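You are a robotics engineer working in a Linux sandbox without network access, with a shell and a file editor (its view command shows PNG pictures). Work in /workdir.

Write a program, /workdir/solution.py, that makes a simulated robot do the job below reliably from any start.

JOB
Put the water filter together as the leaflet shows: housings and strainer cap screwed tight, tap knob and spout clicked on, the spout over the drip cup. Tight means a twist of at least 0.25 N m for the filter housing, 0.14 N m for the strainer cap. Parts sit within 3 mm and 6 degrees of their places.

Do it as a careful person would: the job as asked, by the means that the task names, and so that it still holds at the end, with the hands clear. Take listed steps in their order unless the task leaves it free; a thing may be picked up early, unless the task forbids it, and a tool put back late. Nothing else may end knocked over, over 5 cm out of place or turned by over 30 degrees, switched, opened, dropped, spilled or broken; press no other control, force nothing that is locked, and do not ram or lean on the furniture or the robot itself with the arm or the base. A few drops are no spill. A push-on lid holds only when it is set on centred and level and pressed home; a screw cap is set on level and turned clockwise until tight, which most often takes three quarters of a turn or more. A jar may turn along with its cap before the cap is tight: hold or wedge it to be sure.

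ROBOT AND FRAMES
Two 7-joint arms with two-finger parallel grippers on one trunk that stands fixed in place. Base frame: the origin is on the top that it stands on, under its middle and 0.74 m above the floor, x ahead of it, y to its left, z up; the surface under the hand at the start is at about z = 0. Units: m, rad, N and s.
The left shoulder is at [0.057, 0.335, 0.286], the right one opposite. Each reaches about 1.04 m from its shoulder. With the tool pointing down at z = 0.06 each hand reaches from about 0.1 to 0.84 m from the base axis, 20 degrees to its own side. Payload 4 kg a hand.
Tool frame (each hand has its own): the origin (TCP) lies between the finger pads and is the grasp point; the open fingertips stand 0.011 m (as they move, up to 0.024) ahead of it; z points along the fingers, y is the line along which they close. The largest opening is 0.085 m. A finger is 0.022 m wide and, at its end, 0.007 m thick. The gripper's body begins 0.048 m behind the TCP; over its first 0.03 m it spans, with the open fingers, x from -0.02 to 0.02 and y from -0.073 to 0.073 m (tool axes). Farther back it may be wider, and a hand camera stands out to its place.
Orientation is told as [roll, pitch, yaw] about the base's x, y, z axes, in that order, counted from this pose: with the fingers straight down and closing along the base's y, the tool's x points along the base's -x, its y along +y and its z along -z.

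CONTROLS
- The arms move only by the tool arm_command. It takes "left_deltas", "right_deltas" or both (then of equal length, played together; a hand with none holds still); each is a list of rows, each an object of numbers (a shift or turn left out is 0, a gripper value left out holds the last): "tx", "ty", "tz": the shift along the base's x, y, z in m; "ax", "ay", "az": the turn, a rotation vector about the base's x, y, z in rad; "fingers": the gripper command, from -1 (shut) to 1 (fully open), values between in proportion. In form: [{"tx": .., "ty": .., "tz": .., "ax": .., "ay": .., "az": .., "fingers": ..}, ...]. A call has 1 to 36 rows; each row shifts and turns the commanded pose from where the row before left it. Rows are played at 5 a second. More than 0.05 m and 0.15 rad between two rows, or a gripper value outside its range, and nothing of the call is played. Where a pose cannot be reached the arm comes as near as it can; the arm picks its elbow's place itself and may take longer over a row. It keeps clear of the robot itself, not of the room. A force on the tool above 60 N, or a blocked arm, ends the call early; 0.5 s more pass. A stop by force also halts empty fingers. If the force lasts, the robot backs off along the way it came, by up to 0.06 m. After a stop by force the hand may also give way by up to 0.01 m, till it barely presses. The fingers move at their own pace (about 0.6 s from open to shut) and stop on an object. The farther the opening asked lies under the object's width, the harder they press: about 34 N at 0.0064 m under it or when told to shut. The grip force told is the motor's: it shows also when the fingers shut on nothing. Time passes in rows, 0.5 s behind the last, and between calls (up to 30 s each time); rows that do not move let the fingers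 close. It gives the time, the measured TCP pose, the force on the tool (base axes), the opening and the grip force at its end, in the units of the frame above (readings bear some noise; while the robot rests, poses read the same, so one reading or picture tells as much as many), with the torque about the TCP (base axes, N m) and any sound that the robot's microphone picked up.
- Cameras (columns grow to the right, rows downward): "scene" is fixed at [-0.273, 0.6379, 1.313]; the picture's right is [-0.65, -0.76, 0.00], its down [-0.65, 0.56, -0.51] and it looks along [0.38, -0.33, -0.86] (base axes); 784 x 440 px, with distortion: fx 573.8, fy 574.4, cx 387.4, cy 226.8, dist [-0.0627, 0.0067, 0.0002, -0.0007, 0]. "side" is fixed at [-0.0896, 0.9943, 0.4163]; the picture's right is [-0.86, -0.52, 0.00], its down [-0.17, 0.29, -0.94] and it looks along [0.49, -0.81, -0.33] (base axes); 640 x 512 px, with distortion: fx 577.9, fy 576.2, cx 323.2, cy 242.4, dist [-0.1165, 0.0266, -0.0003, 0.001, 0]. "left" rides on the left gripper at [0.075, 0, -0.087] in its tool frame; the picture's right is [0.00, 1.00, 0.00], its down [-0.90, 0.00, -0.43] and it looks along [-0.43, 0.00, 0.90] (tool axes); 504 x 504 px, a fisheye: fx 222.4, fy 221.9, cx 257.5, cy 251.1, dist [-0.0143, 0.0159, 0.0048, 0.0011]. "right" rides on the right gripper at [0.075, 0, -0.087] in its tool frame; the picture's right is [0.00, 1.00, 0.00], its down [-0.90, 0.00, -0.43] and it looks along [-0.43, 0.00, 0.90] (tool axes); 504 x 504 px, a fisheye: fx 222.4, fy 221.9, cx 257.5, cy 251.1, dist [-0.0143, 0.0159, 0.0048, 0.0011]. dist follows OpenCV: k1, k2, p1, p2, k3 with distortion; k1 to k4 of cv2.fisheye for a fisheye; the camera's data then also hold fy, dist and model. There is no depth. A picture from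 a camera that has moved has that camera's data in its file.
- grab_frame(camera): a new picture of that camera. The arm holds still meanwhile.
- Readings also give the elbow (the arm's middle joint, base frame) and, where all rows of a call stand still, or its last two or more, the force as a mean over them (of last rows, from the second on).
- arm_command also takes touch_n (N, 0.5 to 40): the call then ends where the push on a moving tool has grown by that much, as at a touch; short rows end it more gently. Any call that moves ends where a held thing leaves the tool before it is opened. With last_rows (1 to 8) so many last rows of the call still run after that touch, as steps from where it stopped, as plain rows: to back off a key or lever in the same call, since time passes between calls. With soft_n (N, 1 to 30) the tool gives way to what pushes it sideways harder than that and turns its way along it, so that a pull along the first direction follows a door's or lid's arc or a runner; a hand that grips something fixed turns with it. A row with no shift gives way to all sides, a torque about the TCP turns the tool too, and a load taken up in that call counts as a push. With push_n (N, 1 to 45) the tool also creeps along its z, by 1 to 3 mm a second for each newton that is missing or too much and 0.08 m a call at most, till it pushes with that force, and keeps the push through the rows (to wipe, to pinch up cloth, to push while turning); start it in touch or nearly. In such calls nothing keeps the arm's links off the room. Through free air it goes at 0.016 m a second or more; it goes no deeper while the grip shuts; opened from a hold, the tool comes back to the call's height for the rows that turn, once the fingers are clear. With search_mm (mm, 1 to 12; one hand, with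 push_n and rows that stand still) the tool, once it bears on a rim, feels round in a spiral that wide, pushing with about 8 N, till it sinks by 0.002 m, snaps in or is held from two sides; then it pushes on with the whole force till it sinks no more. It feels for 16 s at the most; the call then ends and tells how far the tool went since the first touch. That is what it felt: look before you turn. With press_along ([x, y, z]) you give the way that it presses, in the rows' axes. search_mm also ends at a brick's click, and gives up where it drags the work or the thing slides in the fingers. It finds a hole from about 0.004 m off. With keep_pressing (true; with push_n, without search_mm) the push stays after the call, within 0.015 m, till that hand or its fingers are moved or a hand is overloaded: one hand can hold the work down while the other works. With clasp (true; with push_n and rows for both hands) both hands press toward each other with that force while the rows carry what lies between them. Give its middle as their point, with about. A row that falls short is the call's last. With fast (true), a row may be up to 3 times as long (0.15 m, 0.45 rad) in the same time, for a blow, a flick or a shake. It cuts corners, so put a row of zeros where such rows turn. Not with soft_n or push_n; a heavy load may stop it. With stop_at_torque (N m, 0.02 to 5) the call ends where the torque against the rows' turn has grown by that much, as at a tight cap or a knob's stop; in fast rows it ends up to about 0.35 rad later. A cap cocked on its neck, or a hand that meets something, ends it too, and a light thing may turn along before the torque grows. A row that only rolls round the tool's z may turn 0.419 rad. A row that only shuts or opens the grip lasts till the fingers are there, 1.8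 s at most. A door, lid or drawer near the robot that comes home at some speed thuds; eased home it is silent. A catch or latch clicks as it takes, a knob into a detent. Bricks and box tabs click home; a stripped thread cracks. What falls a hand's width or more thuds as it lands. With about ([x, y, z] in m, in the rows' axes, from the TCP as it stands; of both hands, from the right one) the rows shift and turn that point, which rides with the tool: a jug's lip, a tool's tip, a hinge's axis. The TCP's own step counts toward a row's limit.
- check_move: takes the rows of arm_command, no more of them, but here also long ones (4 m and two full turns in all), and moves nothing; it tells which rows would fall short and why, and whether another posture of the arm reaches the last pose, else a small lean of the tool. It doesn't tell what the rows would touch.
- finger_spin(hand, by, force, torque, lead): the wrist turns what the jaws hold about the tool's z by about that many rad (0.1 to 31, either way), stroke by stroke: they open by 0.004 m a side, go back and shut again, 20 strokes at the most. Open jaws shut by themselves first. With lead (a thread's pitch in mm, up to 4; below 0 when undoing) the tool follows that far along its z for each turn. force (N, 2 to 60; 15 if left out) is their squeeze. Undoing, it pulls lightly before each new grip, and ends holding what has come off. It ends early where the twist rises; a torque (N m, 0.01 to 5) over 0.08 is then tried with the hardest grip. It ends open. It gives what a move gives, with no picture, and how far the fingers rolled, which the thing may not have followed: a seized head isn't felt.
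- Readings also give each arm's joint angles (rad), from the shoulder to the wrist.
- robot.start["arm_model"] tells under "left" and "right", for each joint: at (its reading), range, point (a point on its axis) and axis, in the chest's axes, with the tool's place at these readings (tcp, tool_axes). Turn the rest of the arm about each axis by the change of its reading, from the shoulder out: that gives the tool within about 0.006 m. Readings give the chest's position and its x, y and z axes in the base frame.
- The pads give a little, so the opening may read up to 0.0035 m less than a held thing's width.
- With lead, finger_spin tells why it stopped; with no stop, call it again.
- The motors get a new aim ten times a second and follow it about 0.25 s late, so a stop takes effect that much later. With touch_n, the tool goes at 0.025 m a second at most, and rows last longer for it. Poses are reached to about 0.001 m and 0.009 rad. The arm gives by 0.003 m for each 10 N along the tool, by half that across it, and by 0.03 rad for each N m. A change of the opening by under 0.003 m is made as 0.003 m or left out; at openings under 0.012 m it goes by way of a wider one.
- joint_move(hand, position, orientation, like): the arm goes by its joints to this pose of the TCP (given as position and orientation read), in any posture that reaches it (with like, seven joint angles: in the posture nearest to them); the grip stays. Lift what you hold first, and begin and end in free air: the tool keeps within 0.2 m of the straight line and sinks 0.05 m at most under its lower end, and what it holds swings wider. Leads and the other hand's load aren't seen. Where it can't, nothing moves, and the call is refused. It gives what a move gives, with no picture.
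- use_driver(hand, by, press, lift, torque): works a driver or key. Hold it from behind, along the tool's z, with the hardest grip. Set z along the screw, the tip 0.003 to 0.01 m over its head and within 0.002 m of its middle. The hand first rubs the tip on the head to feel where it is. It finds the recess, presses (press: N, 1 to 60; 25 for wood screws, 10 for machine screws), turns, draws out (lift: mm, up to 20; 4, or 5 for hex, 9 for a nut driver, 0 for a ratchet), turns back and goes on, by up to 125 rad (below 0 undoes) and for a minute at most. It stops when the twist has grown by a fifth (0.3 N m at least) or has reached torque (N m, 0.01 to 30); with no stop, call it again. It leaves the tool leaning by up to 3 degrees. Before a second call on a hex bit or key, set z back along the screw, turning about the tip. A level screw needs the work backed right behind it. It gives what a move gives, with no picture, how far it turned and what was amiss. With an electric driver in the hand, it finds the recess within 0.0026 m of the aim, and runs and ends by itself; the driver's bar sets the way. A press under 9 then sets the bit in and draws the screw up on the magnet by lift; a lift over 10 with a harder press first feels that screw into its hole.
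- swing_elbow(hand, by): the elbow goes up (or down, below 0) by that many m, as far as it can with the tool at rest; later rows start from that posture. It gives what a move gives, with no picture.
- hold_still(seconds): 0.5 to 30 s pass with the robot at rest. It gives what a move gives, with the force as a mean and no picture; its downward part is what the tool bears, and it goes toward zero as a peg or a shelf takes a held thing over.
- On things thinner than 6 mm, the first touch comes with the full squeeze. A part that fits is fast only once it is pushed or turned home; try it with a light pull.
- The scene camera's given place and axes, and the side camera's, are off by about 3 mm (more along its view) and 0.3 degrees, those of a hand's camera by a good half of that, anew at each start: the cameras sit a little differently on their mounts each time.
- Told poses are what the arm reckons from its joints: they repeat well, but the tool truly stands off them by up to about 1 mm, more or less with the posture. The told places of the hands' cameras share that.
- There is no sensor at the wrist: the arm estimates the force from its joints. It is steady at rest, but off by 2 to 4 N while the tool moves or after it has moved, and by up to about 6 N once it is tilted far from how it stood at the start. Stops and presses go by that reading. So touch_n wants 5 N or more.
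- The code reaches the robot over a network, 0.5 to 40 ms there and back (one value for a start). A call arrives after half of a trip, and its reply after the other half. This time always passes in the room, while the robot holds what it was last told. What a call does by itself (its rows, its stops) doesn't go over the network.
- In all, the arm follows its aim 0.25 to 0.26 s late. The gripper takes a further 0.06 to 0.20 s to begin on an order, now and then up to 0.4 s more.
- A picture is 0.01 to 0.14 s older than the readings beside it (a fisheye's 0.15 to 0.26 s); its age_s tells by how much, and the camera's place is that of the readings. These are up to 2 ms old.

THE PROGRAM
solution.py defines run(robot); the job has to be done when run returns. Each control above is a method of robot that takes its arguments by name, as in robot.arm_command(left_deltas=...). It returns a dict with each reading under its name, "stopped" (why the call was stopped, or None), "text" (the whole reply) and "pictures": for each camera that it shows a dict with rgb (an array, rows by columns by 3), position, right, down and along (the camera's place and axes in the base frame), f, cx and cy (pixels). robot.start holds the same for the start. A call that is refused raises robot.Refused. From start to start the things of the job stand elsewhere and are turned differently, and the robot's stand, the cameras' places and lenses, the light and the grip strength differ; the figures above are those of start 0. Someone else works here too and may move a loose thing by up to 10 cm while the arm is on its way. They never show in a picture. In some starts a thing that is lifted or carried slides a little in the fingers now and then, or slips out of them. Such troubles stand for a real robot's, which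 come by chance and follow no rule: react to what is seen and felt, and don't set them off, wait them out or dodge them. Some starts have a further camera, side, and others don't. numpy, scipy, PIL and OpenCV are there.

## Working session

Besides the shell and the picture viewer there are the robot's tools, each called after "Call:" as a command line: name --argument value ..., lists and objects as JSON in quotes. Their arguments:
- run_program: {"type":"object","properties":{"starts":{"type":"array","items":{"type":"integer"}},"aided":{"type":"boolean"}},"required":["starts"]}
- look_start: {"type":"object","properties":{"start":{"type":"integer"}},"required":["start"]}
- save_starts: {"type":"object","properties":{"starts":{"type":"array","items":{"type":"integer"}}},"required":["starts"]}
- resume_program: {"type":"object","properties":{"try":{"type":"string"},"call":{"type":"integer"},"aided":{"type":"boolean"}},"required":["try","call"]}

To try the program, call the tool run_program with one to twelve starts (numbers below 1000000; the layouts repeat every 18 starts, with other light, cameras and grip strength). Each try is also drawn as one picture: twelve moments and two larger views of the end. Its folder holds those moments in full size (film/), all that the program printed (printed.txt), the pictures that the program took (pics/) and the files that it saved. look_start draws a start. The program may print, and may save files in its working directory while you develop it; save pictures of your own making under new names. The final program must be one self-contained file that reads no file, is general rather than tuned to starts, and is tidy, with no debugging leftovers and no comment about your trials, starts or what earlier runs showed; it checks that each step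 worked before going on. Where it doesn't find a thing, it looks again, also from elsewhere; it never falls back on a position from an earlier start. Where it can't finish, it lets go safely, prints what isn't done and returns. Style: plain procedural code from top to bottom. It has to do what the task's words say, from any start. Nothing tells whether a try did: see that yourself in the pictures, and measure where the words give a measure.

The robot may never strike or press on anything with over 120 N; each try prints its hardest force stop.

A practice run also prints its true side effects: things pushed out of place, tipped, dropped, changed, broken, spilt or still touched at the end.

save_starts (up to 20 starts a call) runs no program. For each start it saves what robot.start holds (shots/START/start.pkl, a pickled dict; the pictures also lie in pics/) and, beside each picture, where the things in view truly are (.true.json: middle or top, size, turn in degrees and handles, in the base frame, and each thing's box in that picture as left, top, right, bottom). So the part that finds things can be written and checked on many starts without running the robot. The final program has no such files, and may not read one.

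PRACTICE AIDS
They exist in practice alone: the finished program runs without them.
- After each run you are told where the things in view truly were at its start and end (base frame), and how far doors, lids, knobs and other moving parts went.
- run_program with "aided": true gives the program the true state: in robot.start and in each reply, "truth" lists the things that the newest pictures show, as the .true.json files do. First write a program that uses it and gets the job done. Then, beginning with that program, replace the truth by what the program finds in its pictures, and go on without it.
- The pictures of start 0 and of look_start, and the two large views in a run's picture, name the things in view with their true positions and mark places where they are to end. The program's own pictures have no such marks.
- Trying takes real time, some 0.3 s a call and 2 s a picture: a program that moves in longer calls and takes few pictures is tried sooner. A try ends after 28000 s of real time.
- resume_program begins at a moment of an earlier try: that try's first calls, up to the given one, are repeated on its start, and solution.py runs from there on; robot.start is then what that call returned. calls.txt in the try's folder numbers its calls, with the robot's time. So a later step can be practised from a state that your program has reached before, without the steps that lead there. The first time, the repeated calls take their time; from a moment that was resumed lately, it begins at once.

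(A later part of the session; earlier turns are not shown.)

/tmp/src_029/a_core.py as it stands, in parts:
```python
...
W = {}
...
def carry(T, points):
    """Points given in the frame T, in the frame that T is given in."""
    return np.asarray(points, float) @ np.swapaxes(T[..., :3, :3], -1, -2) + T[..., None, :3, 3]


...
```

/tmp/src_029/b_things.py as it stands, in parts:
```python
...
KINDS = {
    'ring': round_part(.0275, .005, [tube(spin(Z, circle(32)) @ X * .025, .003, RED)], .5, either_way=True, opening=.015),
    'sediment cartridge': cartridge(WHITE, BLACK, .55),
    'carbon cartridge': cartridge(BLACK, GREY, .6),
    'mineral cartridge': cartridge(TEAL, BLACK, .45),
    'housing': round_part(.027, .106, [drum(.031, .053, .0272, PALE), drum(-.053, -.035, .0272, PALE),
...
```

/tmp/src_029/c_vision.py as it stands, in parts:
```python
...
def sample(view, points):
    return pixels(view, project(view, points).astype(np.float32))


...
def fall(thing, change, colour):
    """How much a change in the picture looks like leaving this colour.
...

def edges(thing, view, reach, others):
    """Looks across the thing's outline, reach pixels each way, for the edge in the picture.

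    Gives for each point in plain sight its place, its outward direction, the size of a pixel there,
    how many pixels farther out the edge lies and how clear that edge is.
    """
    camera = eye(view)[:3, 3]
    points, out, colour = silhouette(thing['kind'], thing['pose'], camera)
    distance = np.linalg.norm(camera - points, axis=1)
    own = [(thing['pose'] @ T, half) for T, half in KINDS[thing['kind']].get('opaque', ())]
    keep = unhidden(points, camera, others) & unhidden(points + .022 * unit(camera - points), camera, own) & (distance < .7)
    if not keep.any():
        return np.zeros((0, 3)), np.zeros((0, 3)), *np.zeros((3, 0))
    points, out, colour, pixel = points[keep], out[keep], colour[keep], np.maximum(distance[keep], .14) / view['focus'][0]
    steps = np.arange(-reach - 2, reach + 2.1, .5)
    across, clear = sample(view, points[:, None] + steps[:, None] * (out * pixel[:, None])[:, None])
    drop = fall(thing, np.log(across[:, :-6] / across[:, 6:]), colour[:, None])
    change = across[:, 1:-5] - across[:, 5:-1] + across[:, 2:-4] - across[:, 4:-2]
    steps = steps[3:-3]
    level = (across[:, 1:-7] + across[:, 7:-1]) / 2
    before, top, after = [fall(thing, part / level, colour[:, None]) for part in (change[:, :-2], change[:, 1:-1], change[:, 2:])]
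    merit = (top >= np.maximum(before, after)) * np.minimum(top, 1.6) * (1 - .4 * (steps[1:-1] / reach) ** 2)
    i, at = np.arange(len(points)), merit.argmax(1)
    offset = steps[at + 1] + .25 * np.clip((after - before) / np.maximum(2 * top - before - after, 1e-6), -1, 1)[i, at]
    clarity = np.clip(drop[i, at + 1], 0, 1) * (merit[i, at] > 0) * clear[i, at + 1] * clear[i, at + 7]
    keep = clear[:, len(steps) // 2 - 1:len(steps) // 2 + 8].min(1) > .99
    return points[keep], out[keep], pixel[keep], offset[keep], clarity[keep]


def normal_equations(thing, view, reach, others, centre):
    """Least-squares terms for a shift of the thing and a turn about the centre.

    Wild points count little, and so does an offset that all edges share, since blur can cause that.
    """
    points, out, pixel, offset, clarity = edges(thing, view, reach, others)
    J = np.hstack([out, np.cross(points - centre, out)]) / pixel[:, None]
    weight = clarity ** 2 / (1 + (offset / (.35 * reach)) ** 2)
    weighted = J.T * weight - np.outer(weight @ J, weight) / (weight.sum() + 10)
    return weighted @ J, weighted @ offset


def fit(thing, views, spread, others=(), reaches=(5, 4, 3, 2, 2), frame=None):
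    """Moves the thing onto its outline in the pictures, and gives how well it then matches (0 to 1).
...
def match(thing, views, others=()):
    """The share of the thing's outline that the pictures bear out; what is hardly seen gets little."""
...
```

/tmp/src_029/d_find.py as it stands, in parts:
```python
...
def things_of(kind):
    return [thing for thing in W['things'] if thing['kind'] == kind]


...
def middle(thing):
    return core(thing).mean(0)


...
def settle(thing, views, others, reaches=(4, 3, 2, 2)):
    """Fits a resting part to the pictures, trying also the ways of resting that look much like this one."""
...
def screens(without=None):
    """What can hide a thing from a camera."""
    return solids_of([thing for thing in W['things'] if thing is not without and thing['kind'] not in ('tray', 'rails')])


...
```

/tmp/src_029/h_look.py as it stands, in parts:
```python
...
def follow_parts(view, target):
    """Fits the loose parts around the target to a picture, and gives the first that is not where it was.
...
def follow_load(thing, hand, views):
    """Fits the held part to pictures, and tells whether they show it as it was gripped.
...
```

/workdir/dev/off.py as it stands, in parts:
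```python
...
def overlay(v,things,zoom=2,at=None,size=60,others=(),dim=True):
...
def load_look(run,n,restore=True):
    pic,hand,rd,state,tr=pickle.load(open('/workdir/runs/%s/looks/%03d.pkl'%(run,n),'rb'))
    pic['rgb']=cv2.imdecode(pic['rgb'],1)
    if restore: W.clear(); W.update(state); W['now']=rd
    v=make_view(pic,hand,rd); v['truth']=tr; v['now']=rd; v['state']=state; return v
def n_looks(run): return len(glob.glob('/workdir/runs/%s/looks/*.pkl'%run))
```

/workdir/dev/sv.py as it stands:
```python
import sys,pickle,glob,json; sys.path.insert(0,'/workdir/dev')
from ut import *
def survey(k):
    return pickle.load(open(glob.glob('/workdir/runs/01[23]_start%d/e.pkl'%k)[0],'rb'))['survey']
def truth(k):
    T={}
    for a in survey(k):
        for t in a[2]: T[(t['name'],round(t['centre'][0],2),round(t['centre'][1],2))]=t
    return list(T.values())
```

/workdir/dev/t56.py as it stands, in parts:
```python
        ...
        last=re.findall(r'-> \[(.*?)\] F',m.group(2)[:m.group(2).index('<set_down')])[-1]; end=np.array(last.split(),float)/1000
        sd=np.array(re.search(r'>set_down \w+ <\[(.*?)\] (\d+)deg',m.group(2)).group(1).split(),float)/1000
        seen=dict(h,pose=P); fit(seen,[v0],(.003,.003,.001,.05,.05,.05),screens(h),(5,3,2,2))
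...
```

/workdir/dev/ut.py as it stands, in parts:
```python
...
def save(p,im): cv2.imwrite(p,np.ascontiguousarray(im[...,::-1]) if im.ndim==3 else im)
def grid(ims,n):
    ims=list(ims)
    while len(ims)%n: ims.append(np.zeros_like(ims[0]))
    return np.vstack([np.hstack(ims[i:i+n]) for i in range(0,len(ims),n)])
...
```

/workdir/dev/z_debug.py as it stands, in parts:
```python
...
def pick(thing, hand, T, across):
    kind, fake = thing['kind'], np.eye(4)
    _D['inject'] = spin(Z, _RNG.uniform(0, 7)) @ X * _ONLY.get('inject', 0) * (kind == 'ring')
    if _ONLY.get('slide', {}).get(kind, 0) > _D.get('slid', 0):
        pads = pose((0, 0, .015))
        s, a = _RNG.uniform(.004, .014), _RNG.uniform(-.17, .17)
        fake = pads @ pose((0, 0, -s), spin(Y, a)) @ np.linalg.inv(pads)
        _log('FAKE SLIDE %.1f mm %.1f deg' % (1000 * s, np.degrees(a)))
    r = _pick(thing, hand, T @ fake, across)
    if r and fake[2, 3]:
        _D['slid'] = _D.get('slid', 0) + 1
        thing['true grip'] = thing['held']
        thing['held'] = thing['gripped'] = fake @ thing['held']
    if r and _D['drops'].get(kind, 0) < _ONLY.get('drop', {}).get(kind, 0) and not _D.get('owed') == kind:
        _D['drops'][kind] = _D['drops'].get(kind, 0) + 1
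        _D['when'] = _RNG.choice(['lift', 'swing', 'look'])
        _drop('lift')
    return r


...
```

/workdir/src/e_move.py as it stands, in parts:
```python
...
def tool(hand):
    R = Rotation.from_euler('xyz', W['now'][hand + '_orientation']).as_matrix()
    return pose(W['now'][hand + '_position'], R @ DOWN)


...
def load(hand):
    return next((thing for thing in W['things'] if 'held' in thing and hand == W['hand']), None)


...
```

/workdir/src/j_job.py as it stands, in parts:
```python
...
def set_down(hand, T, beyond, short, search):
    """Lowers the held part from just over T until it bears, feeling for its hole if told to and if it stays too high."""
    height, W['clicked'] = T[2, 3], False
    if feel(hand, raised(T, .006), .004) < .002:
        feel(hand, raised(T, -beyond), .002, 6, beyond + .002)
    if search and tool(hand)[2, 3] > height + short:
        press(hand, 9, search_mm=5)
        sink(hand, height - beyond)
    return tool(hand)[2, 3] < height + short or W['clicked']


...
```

View /workdir/dev/a.png

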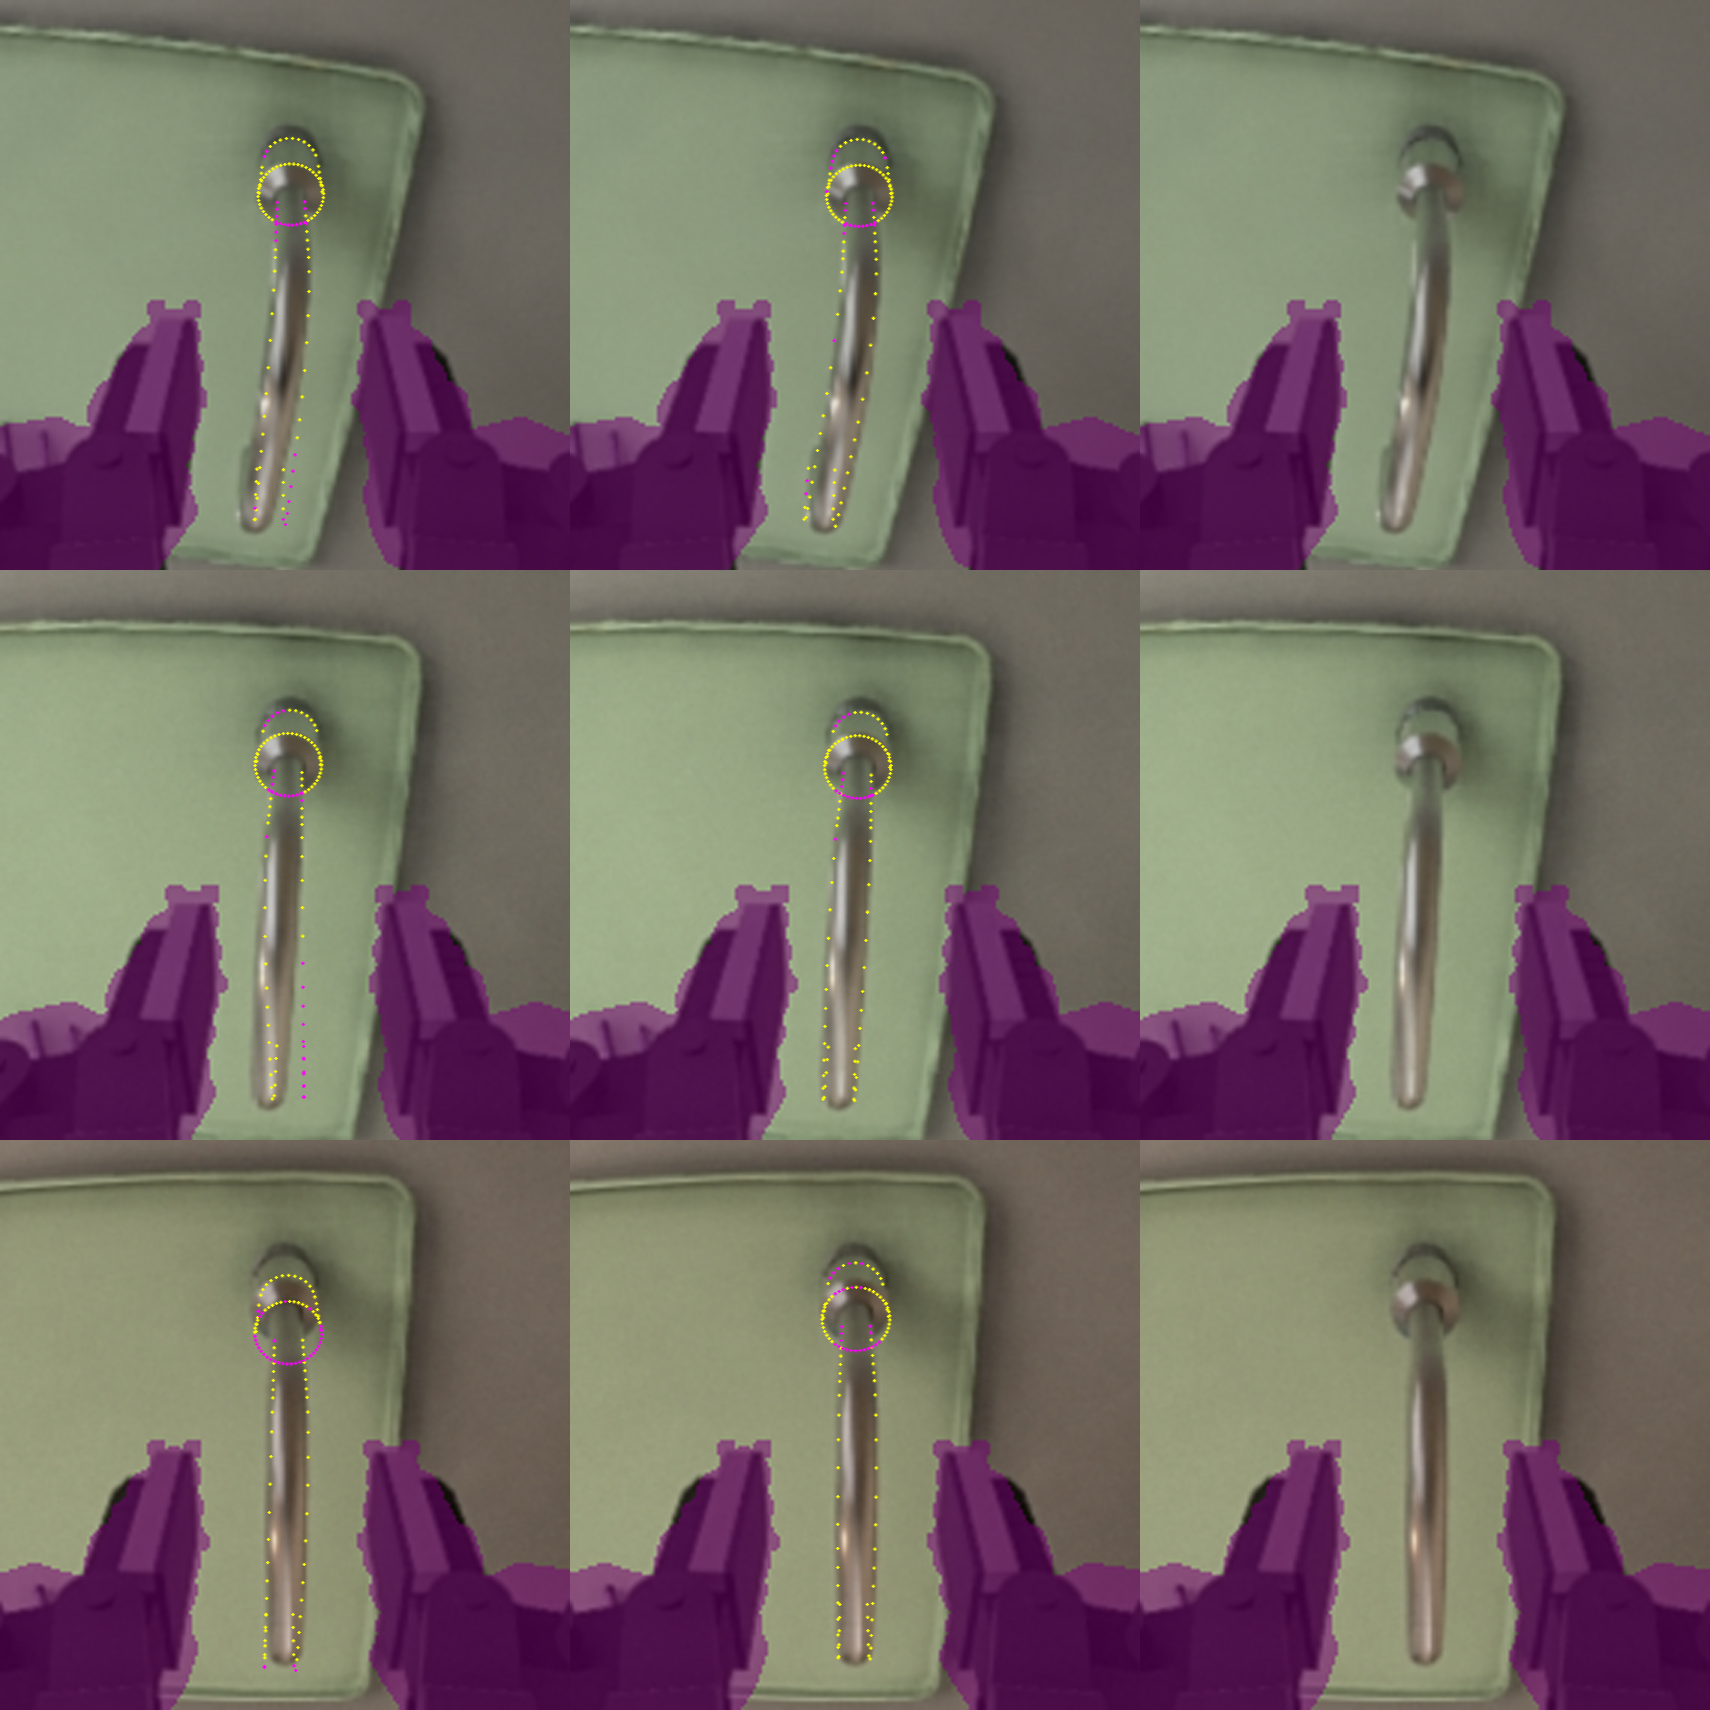

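```bash
cd /workdir; cat > dev/t71.py <<'E'
# collects spout cases: A = looks just before the grip, B = held (side + own), E = after the click
__name__='y'; exec(open('/workdir/dev/off.py').read())
import os
cases=dict(A=[],B=[],E=[])
for p in sorted(glob.glob('/workdir/runs/02[1-9]_*')+glob.glob('/workdir/runs/031_*')):
    run=os.path.basename(p); N=n_looks(run); prev=None
    if not os.path.exists(p+'/log.txt') or 'pick spou' not in open(p+'/log.txt').read(): continue
    info=[]
    for n in range(N):
        pic,hand,rd,st,tr=pickle.load(open(p+'/looks/%03d.pkl'%n,'rb'))
        sp=[t for t in st['things'] if t['kind']=='spout']; t=[x for x in tr if x['name']=='spout']
        if not sp: info.append(None); continue
        th=sp[0]; d=np.linalg.norm(np.array(rd[hand+'_position'])-th['pose'][:3,3])
        info.append(('H' if 'held' in th else 'F' if 'fast' in th else 'L',hand,hand==st['hand'],d,bool(t),rd[hand+'_gripper_width']))
    for n in range(N-1):
        a,b=info[n],info[n+1]
        if a and b and a[0]=='L' and b[0]=='H' and a[4]: cases['A'].append((run,n))
        if a and b and a[0]=='H' and not a[2] and b[0]=='H' and b[4]: cases['B'].append((run,n))
        if a and b and a[0]=='H' and b[0]=='F' and b[4]: cases['E'].append((run,n+1))
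pickle.dump(cases,open('/workdir/dev/spout_cases.pkl','wb')); print({k:len(v) for k,v in cases.items()})
E
python dev/t71.py; cat dev/t2.py; cat dev/t44.py
```

```text
{'A': 72, 'B': 27, 'E': 56}
# offline survey on the recorded 12-view surveys
__name__='x'; exec(open('/workdir/dev/off.py').read())
np.set_printoptions(precision=1,suppress=True,linewidth=200)
def centre(t): return carry(t['pose'],[(0,0,.029)])[0] if t['kind']=='base' else carry(t['pose'],[(-.037,0,.068)])[0] if t['kind']=='spout' else t['pose'][:3,3]
LOOKOUTS[1]=[]
worst={}
for k in [int(a) for a in sys.argv[1:]] or range(18):
    setup(k); V=views_of(k); it=iter(V); W.update(things=[],gone=[],hand='left',table=None)
    width=lambda h:0; travel=lambda h,T:True; look=lambda h:next(it)
    t0=time.time(); survey(); s='#%d %.0fs'%(k,time.time()-t0); tr=truth(k)
    for t in W['things']:
        same=[u for u in tr if NAME.get(u['name'],u['name'])==t['kind']]
        if t['kind'] in('rails','leaflet','tray') or not same: continue
        u=min(same,key=lambda u:np.linalg.norm(centre(t)-u['centre'])); e=(centre(t)-u['centre'])*1000; tl=np.degrees(np.arccos(min(1,abs(t['pose'][2,2]))))
        bad=np.linalg.norm(e)>3.5 or abs(tl-u['tilt'])>5
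        if t['kind']=='housing' and u['centre'][2]<.029 and t['pose'][:3,2]@true_pose(u)['pose'][:3,2]<.9: s+=' FLIP'
        if bad: s+=' BAD %s %s tilt %.0f/%d m%.2f'%(t['kind'],e,tl,u['tilt'],t['match'])
        else: worst.setdefault(t['kind'],[]).append(t['match'])
    print(s,'missing',[kd for kd in SEARCH_ORDER if missing(kd)],'trays',len(things_of('tray')),flush=True)
for kd,m in worst.items(): print(kd,np.sort(m)[:4]*100,np.median(m).round(2))
# post-drop views of the spout in run 022
__name__='x'; exec(open('/workdir/dev/off.py').read())
import re
def case(k,run='022'):
    run='%s_start%d'%(run,k); L=open('/workdir/runs/%s/log.txt'%run).read(); i=L.index('FORCED DROP'); j=L.index('<survey',i) if '<survey' in L[i:] else len(L)
    ns=[int(x) for x in re.findall(r'LOOK (\d+)',L[L.index('>put_aside',i):j])]
    V=[load_look(run,n) for n in ns[::-1]][::-1]; t=[t for v in V for t in v['truth'] if t['name']=='spout'][-1]
    return V,t
if sys.argv[0].endswith('t44.py'):
    ims=[]
    for k in [int(a) for a in sys.argv[1:]]:
        V,t=case(k); p=np.array(t['centre']); print(k,len(V),t)
        for v in views_near(V,p)[:3]:
            im=overlay(v,[],2,p,85,dim=False); cv2.putText(im,str(k),(2,14),0,.5,(255,255,0)); ims.append(im)
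    save('/workdir/dev/a.png',grid(ims,6))
```

```bash
cd /workdir; cat > dev/t72.py <<'E'
__name__='y'; exec(open('/workdir/dev/off.py').read())
np.set_printoptions(precision=1,suppress=True,linewidth=200)
import copy
C=pickle.load(open('/workdir/dev/spout_cases.pkl','rb')); wrap=lambda a:(a+180)%360-180
yaw=lambda T:np.degrees(np.arctan2(-T[0,1],T[1,1]))-90
cen=lambda T:carry(T,[(-.0395,0,.067)])[0]
def sp(v): return [x for x in v['truth'] if x['name']=='spout'][0]
A=[load_look(r,n)|dict(run=r) for r,n in C['A']]
A=[v for v in A if sp(v)['tilt']<5]
B=[(load_look(r,n)|dict(run=r),load_look(r,n+1)) for r,n in C['B']]
E=[load_look(r,n)|dict(run=r) for r,n in C['E']]
def restore(v): W.clear(); W.update(copy.deepcopy(v['state'])); W['now']=v['now']
def stats(x): x=np.array(x); return 'mean %s sd %s max %s'%(x.mean(0),x.std(0),np.abs(x).max(0))
def evalA(show=0):
    R=[];M=[]
    for v in A:
        restore(v); th=things_of('spout')[0]; t=sp(v); g=follow_parts(v,th); e=th['pose'][:3,:3].T@(cen(th['pose'])-t['centre'])*1000
        R.append([wrap(yaw(th['pose'])-t['yaw']),*e]); M.append(th['match'] if g is not th else 0)
        if show and (abs(R[-1][0])>1.6 or np.abs(e).max()>2.5): print('  ',v['run'],np.array(R[-1]),'%.2f'%M[-1])
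    print(' A',stats(R),'match',np.percentile(M,[0,10,50])*100)
def evalB(show=0):
    R=[];M=[]
    for v0,v1 in B:
        restore(v1); hand=v1['hand']; th=load(hand); t=sp(v1); follow_load(th,hand,[v0,v1]); T=th['pose']
        e=T[:3,:3].T@(cen(T)-t['centre'])*1000; tilt=np.degrees(np.arccos(T[2,2]))
        foot=T[:3,:3].T@(T-tool(hand)@th['true grip'])[:3,3]*1000 if 'true grip' in th else np.zeros(3)
        R.append([wrap(yaw(T)-t['yaw']),tilt-t['tilt'],*e,*foot]); M.append([match(th,[v],screens(th)) for v in (v0,v1)])
        if show: print('  ',v0['run'],np.array(R[-1]),np.array(M[-1])*100)
    print(' B',stats(R),'match',np.median(M,0)*100)
def evalE(show=0):
    R=[];M=[]
    for v in E:
        restore(v); th=things_of('spout')[0]; t=sp(v); m=fit(th,[v],(.002,.002,.001,.005,.005,.05),screens(th)); e=th['pose'][:3,:3].T@(cen(th['pose'])-t['centre'])*1000
        if abs(wrap(yaw(th['pose'])-t['yaw']))<20: R.append([wrap(yaw(th['pose'])-t['yaw']),*e]); M.append(m)
    print(' E',stats(R),'match',np.percentile(M,[0,10,50])*100)
src=open('/workdir/src/c_vision.py').read(); body=src[src.index('def edges'):src.index('def normal_equations')]
P=dict(on=0,far=8,lum=.25,chroma=.06,gain=1)
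def foreign(view,points,out,pixel,across):
    ground=sample(view,points[:,None]+np.array([P['far'],P['far']+1])[:,None]*(out*pixel[:,None])[:,None])[0].mean(1,keepdims=True)
    d=np.log(across/ground); l=d.mean(-1,keepdims=True)
    f=np.sqrt((l/P['lum'])**2+((d-l)**2).sum(-1,keepdims=True)/P['chroma']**2)
    return np.exp(P['gain']*np.tanh(f)*.1*np.array([0,0,1.]))*100
if 'foreign' not in body:
  body=body.replace("    drop = fall(","    if thing['kind']=='spout' and P['on']: across=foreign(view,points,out,pixel,across); colour=np.tile((0,0,10.),(len(points),1)); thing=dict(kind='x')\n    drop = fall(")
  exec(body)
def radius(r):
    for key in ('outline','side'):
        rows=KINDS['spout'][key]; rows[(rows[:,15]>.004)&(rows[:,15]<.0053),15]=r
if __name__=='y' and sys.argv[0].endswith('t72.py'):
    print(len(A),len(B),len(E))
    for on,r in ((0,.0044),(0,.005),(1,.0044),(1,.005)):
        P['on']=on; radius(r); print(P,r); evalA(); evalB(); evalE()
E
time python dev/t72.py
```

```text
64 27 56
{'on': 0, 'far': 8, 'lum': 0.25, 'chroma': 0.06, 'gain': 1} 0.0044
 A mean [ 0.9 -1.5 -0.7 -1.6] sd [2.4 1.5 1.7 0.8] max [11.2  7.7  7.5  4.5] match [35.8 42.2 49. ]
 B mean [ 0.  -0.2 -1.6  0.2 -2.5  0.8 -0.1  0.4] sd [2.1 1.2 1.5 1.8 2.9 2.3 1.1 2.6] max [5.9 3.2 6.8 4.9 7.9 8.5 3.7 6.8] match [37.8 43.2]
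 E mean [ 0.1 -0.6  2.4  3.2] sd [ 2.4  2.3 17.7 13.9] max [  6.9  11.9 126.8  91.6] match [19.2 31.3 35.1]
{'on': 0, 'far': 8, 'lum': 0.25, 'chroma': 0.06, 'gain': 1} 0.005
 A mean [ 0.9 -1.5 -0.5 -1.6] sd [2.3 1.5 1.6 0.8] max [11.2  7.6  7.5  4.7] match [33.7 39.6 48.9]
 B mean [ 0.1 -0.3 -1.5  0.1 -2.2  0.8  0.1  0.4] sd [2.1 1.5 1.5 1.7 2.8 2.3 1.  2.6] max [3.8 4.8 6.7 4.6 8.  8.7 4.4 7. ] match [33.9 42.1]
 E mean [ 0.3 -0.6  2.3  3.2] sd [ 2.5  2.4 17.7 13.8] max [  7.2  12.9 126.5  91.5] match [17.7 30.1 34. ]
{'on': 1, 'far': 8, 'lum': 0.25, 'chroma': 0.06, 'gain': 1} 0.0044
 A mean [ 0.8 -1.1 -0.3 -1.6] sd [1.9 1.3 1.3 0.8] max [15.   4.7  6.6  4.9] match [ 0.  26.7 31.7]
 B mean [-0.1 -0.3 -1.4  0.2 -2.5  0.9 -0.2  0.2] sd [2.1 1.6 1.3 1.7 1.5 3.1 0.5 2.8] max [5.8 4.8 5.3 5.2 6.2 8.9 1.7 7.8] match [34.7 22.5]
 E mean [ 0.3 -0.4  2.1  3.3] sd [ 1.3  2.5 17.6 13.9] max [  5.8  13.2 126.2  91.7] match [11.6 31.3 34.6]
{'on': 1, 'far': 8, 'lum': 0.25, 'chroma': 0.06, 'gain': 1} 0.005
 A mean [ 0.8 -1.1 -0.2 -1.6] sd [1.9 1.3 1.3 0.9] max [15.   4.7  6.6  5. ] match [ 0.  30.5 36.4]
 B mean [-0.1 -0.2 -1.6  0.2 -2.6  0.6 -0.2  0.1] sd [2.1 1.4 1.  1.7 1.3 2.8 0.5 2.5] max [5.8 4.7 5.3 5.2 6.1 9.1 1.7 7.8] match [37.3 23.1]
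 E mean [ 0.2 -0.4  2.2  3.3] sd [ 1.2  2.5 17.5 13.8] max [  5.4  12.7 125.9  91.7] match [12.  31.4 35.5]
real	1m1.307s
user	1m1.247s
sys	0m0.176s
```

```bash
cd /workdir; sed -i 's/(-.0395,0,.067)/(-.0385,0,.0686)/' dev/t72.py; cat > dev/t73.py <<'E'
exec(open('/workdir/dev/t72.py').read())
P['on']=1; radius(.005); evalA(1); evalB(1)
E
python dev/t73.py
```

```text
   021_start4 [ 0.5  4.4  0.1 -0.2] 0.37
   023_start24 [ 0.6 -3.2 -0.2  0. ] 0.40
   023_start29 [ 4.9  0.8 -3.2 -0. ] 0.26
   024_start32 [-0.1  1.3 -1.2  6.6] 0.37
   025_start40 [ 3.1 -3.3  2.3  0.3] 0.00
   026_start40 [ 2.2 -3.7  1.8  0.2] 0.00
   029_start73 [15.  -1.8 -6.6 -0.2] 0.00
 A mean [ 0.8 -0.1 -0.2 -0. ] sd [1.9 1.3 1.3 0.9] max [15.   4.4  6.6  6.6] match [ 0.  30.5 36.4]
   026_start36 [ 0.3  1.6 -1.  -0.7 -2.5 -3.3 -0.7 -3. ] [33.1 23.9]
   026_start36 [-5.8 -4.7 -0.   5.2  2.5  6.6 -0.   7.8] [10.5  7.8]
   026_start36 [-5.7 -3.1 -1.2  5.2 -0.2  6.6 -0.   7.8] [21.3  7.3]
   026_start37 [ 3.  -0.6 -1.1 -1.6 -3.3 -1.7  0.9 -4. ] [39.8 34.4]
   026_start39 [ 0.4  0.2 -1.8 -1.  -1.5 -1.1 -1.7 -3. ] [34.2 27.3]
   026_start40 [ 2.5 -1.4 -1.6 -2.5 -0.2  1.9 -0.  -1.1] [34.1 23.1]
   026_start41 [ 0.  -1.6 -1.1 -0.1 -1.9 -1.5 -0.5 -3. ] [42.  23.9]
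   026_start43 [ 1.1  0.2 -0.3  0.2 -0.9 -1.6 -1.6 -0.8] [34.1 22.2]
   026_start43 [ 1.4  0.1 -0.2 -0.2 -1.  -4.  -0.4 -0.4] [43.6 32.2]
   026_start44 [ 0.8  0.1 -0.5 -1.3 -1.8  0.9 -0.  -1.1] [38.2 29.4]
   026_start45 [-0.1 -1.1  0.6  0.4 -0.5  9.1 -0.1 -0.3] [32.8 20.9]
   026_start46 [-1.5  1.4 -0.6  1.7  1.5  1.3 -1.4  2. ] [33.9 36. ]
   026_start47 [ 1.6  1.1 -0.2 -0.8 -0.3  1.8 -0.1  0.3] [38.3 26.2]
   029_start65 [-1.9  1.2 -0.3  0.5 -4.5  0.   0.   0. ] [39.3 23.3]
   029_start66 [ 0.1 -0.5  0.1  0.1 -1.   0.   0.   0. ] [41.1 23.2]
   029_start67 [-1.4  0.6 -1.3  0.9 -0.8  0.   0.   0. ] [44.5 17.9]
   029_start68 [ 2.4 -0.2 -1.5 -1.  -1.4  0.   0.   0. ] [44.1 25.8]
   029_start69 [-1.7  0.7  0.5  0.5 -1.   0.   0.   0. ] [35.7 23.1]
   029_start70 [ 2.2  1.8 -4.3 -1.4 -1.3  0.   0.   0. ] [34.3 13.8]
   029_start71 [ 0.8  0.  -0.7 -0.2 -0.6  0.   0.   0. ] [45.8 21.2]
   029_start72 [-3.1  0.3  0.6  2.7 -1.7  0.   0.   0. ] [27.5 20.1]
   029_start73 [ 0.3 -0.5  0.5 -0.4 -1.6  0.   0.   0. ] [37.3 17.6]
   029_start74 [ 1.   0.5 -0.6 -0.5 -0.4  0.   0.   0. ] [39.7 20.7]
   029_start75 [ 0.6 -0.4 -0.5 -0.2 -1.3  0.   0.   0. ] [44.  18.9]
   029_start76 [-0.4 -0.5  0.8 -0.  -0.4  0.   0.   0. ] [39.9 19.5]
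   031_start69 [-0.6  0.8  0.5  0.3 -0.3  0.   0.   0. ] [21.3 27.9]
   031_start75 [-0.2 -0.7 -0.8 -0.  -1.8  0.   0.   0. ] [32.8 23.9]
 B mean [-0.1 -0.2 -0.6  0.2 -1.   0.6 -0.2  0.1] sd [2.1 1.4 1.  1.7 1.3 2.8 0.5 2.5] max [5.8 4.7 4.3 5.2 4.5 9.1 1.7 7.8] match [37.3 23.1]
```

```bash
cd /workdir; cat > dev/t74.py <<'E'
exec(open('/workdir/dev/t72.py').read())
P['on']=1; radius(.005); ims=[]
for name in ('029_start73','023_start29','021_start4','025_start40'):
    v=[v for v in A if v['run']==name][0]; restore(v); th=things_of('spout')[0]; t0=dict(th); settle(th,[v],screens(th),(7,5,3,2,2)); at=carry(th['pose'],[(-.02,0,.08)])[0]
    ims+=[overlay(v,[th],2,at,100,screens(th))]
for name in ('029_start65','029_start72','026_start45','026_start36'):
    v0,v1=[b for b in B if b[0]['run']==name][-1]; restore(v1); th=load(v1['hand']); follow_load(th,v1['hand'],[v0,v1])
    ims+=[overlay(v0,[th],3,middle(th),67,screens(th))[:400,:400],overlay(v1,[th],2,carry(th['pose'],[(0,0,.06)])[0],100,screens(th))]
save('/workdir/dev/a.png',grid(ims,4))
E
python dev/t74.py
```

```text
(no output)
```

View /workdir/dev/a.png

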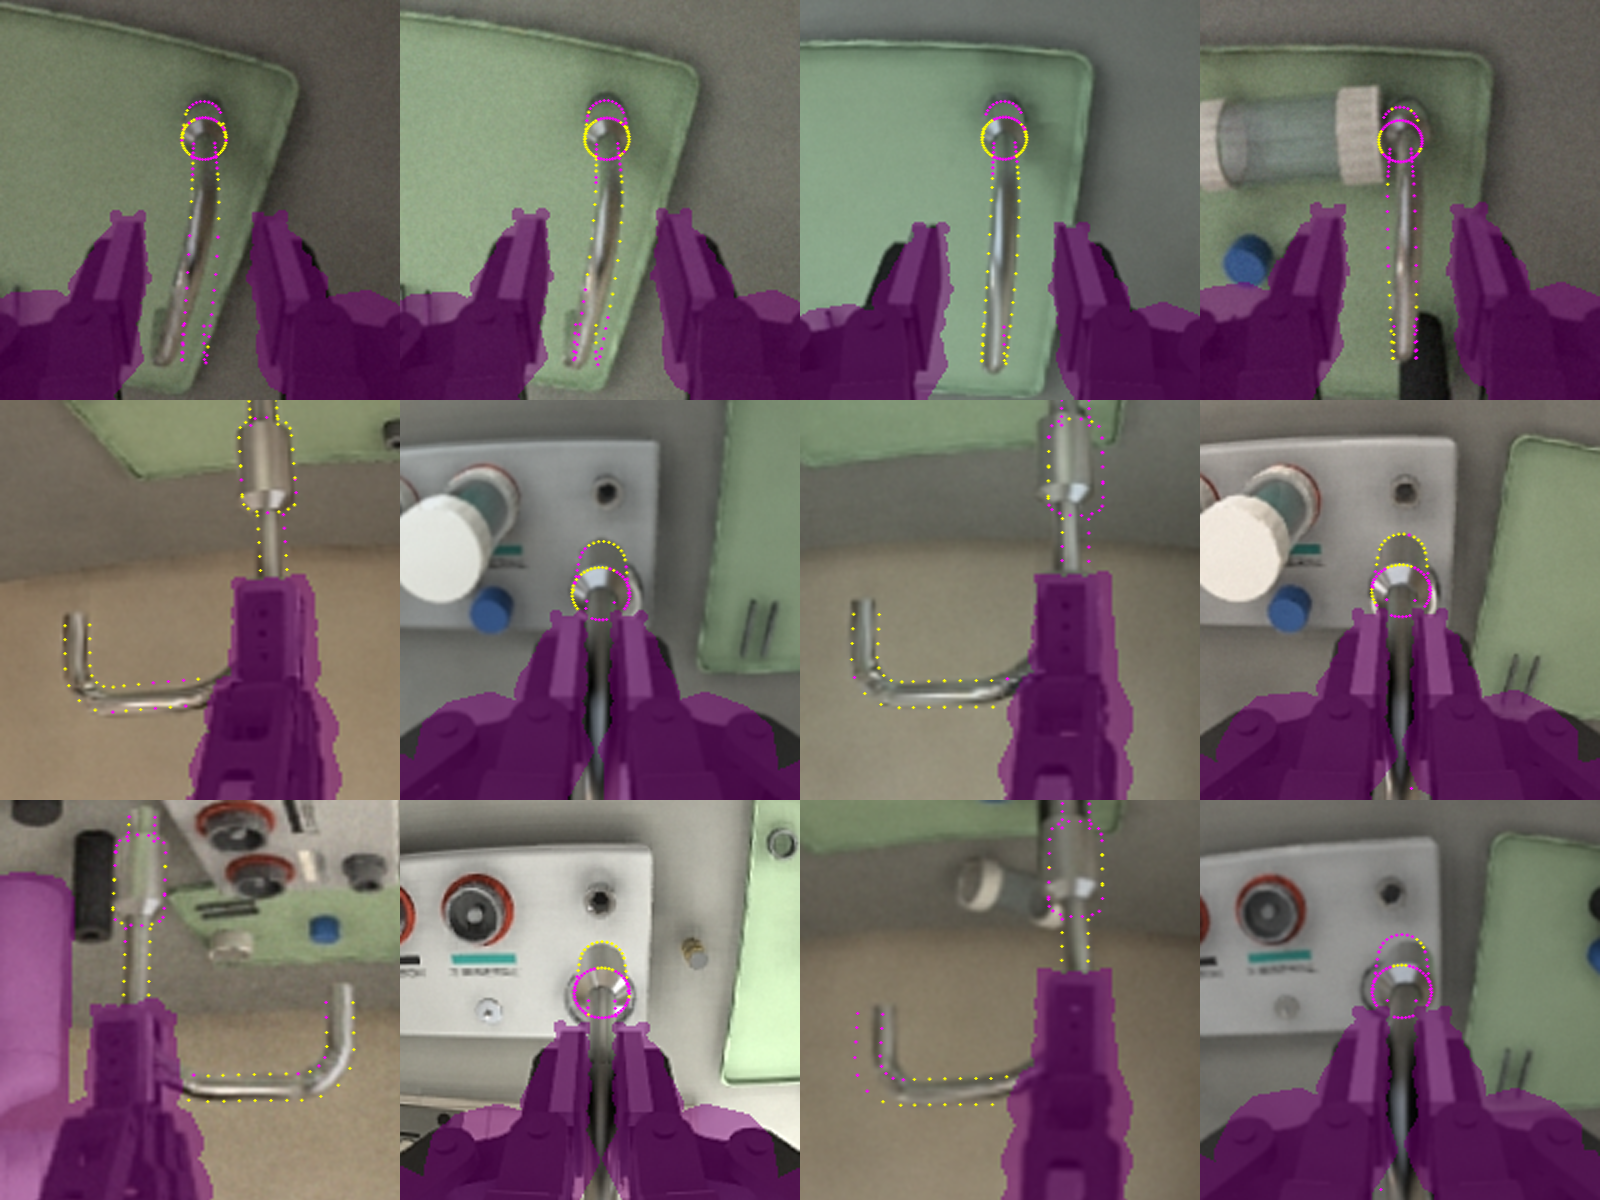

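```bash
cd /workdir; cat > dev/t75.py <<'E'
__name__='y'; exec(open('/workdir/dev/off.py').read())
C=pickle.load(open('/workdir/dev/spout_cases.pkl','rb')); wrap=lambda a:(a+180)%360-180
yaw=lambda T:np.degrees(np.arctan2(-T[0,1],T[1,1]))+90
R=[]
for run,n in C['E']:
    a=load_look(run,n-1); Ta=tool(a['hand']); th=load(a['hand']); P=Ta@th['held']; b=load_look(run,n); Tb=tool(b['hand'])
    s=[[x for x in v['truth'] if x['name']=='spout'] for v in (a,b)]; ba=[[x for x in v['truth'] if 'base' in x['name']] for v in (a,b)]
    if not all(s+ba) or abs(wrap(s[1][0]['yaw']-ba[1][0]['yaw']))>20: continue
    L=open('/workdir/runs/%s/log.txt'%run).read(); i=L.rfind('>set_down',0,L.index('LOOK %d '%n)); seg=L[i:L.index('LOOK %d '%n)]
    r=(wrap(s[0][0]['yaw']-yaw(Ta)),wrap(yaw(Tb)-yaw(Ta)),wrap(s[1][0]['yaw']-yaw(Tb)),wrap(s[1][0]['yaw']-ba[1][0]['yaw']),wrap(yaw(W['base']['pose'])-90-ba[1][0]['yaw']))
    R.append(r); print(run,'rel before %.1f tool turned %.1f rel after %.1f END %d base err %.1f'%r,'search' if 'search_mm' in seg else '','tilt',s[0][0]['tilt'])
R=np.array(R); print(R.std(0),(R[:,2]-R[:,0]).std(),np.polyfit(R[:,0],R[:,2],1))
E
python dev/t75.py
```

```text
021_start1 rel before -1.2 tool turned 1.7 rel after -0.9 END 0 base err 0.6  tilt 0
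021_start4 rel before -0.3 tool turned 0.7 rel after 1.0 END 2 base err 0.8 search tilt 2
021_start9 rel before -1.1 tool turned 0.2 rel after -4.3 END -5 base err -0.0 search tilt 0
022_start6 rel before 0.1 tool turned -0.0 rel after 0.1 END -2 base err -0.2  tilt 3
023_start18 rel before 0.6 tool turned -0.1 rel after 0.7 END 0 base err -0.3  tilt 0
023_start20 rel before -0.3 tool turned -0.4 rel after 0.1 END 0 base err -0.5  tilt 0
023_start21 rel before -1.0 tool turned 0.4 rel after -1.5 END -2 base err 0.2  tilt 2
023_start24 rel before -1.8 tool turned -0.3 rel after -1.6 END -2 base err 0.0  tilt 1
023_start25 rel before -0.3 tool turned -0.1 rel after -0.2 END 1 base err 0.5 search tilt 2
023_start26 rel before -2.0 tool turned 0.8 rel after -1.8 END -1 base err 0.8  tilt 1
023_start28 rel before 0.2 tool turned 0.1 rel after 0.1 END -2 base err -0.2  tilt 1
023_start29 rel before -2.5 tool turned 0.7 rel after -2.2 END -2 base err 0.4  tilt 1
023_start34 rel before 1.4 tool turned 0.5 rel after 1.0 END 1 base err -0.3  tilt 0
024_start23 rel before -0.7 tool turned 0.7 rel after -1.4 END 0 base err 0.4  tilt 0
024_start26 rel before -2.0 tool turned 0.4 rel after -1.4 END -1 base err 0.6  tilt 1
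024_start27 rel before -1.4 tool turned -0.2 rel after -1.2 END -2 base err 0.2  tilt 1
024_start30 rel before 0.2 tool turned 0.9 rel after -0.7 END 1 base err 0.4  tilt 0
024_start31 rel before -4.0 tool turned 0.5 rel after -3.5 END -3 base err 0.5  tilt 0
024_start32 rel before 1.4 tool turned -0.4 rel after 2.8 END 3 base err 0.2  tilt 24
024_start33 rel before 1.1 tool turned 0.5 rel after 0.6 END 1 base err 0.2 search tilt 0
024_start35 rel before 0.8 tool turned 0.4 rel after 0.4 END 2 base err 0.6  tilt 1
024_start52 rel before -0.6 tool turned 0.5 rel after -0.1 END 0 base err 0.2  tilt 0
025_start36 rel before -2.4 tool turned -0.1 rel after -0.3 END 0 base err -0.3  tilt 1
025_start39 rel before 0.5 tool turned -0.1 rel after 0.6 END 1 base err 0.2  tilt 1
025_start42 rel before -2.3 tool turned -0.8 rel after -0.5 END -1 base err 0.1  tilt 4
025_start45 rel before -0.5 tool turned 0.5 rel after -5.0 END -6 base err -0.2 search tilt 2
025_start46 rel before 1.4 tool turned 0.2 rel after 3.2 END 3 base err -0.3  tilt 8
026_start36 rel before 5.5 tool turned 0.7 rel after 3.8 END 4 base err -0.3  tilt 3
026_start37 rel before -0.1 tool turned 0.3 rel after 0.6 END -2 base err 0.5  tilt 1
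026_start39 rel before 1.6 tool turned -0.2 rel after 1.8 END 1 base err 0.1  tilt 0
026_start40 rel before -0.7 tool turned -0.4 rel after -0.3 END -1 base err -0.0  tilt 1
026_start41 rel before 0.7 tool turned 0.1 rel after 0.6 END 0 base err 0.3  tilt 1
026_start43 rel before -1.0 tool turned 0.4 rel after -1.4 END 1 base err 0.5  tilt 2
026_start44 rel before 0.1 tool turned -0.1 rel after 0.2 END 1 base err 0.4  tilt 1
026_start45 rel before -0.0 tool turned 0.4 rel after 0.5 END -1 base err -0.2  tilt 2
026_start46 rel before 1.1 tool turned 0.0 rel after 1.1 END 1 base err -0.3  tilt 1
026_start47 rel before -0.3 tool turned 0.0 rel after -0.3 END 1 base err 0.1  tilt 1
029_start65 rel before -0.8 tool turned 0.0 rel after 0.1 END 0 base err -0.0 search tilt 2
029_start66 rel before 0.8 tool turned 0.9 rel after 0.9 END 3 base err 1.1  tilt 2
029_start67 rel before 0.6 tool turned 0.5 rel after 0.1 END -1 base err 0.0  tilt 0
029_start68 rel before -0.9 tool turned -0.6 rel after -1.3 END -3 base err 0.1  tilt 1
029_start69 rel before -0.5 tool turned 0.7 rel after 0.7 END 5 base err 1.2  tilt 1
029_start70 rel before 1.7 tool turned 1.1 rel after 0.6 END 2 base err 0.9 search tilt 2
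029_start71 rel before -1.5 tool turned 0.0 rel after -0.5 END -1 base err 0.5  tilt 1
029_start72 rel before -1.0 tool turned 0.7 rel after -0.7 END 0 base err 0.8  tilt 1
029_start73 rel before -1.6 tool turned 0.4 rel after -1.0 END -1 base err 0.1  tilt 0
029_start74 rel before 0.6 tool turned 1.1 rel after 0.5 END 2 base err 1.3  tilt 1
029_start75 rel before -3.3 tool turned 0.4 rel after -0.7 END 2 base err 0.7 search tilt 2
029_start76 rel before -1.3 tool turned 0.2 rel after -0.5 END -2 base err 0.5  tilt 1
031_start69 rel before -1.2 tool turned 0.5 rel after -0.7 END -1 base err -0.2  tilt 0
031_start75 rel before -0.0 tool turned -0.7 rel after 1.7 END 4 base err 0.3  tilt 1
[1.50548354 0.49186606 1.57343314 2.14201664 0.42096203] 1.15172986152746 [0.75352304 0.07171509]
```

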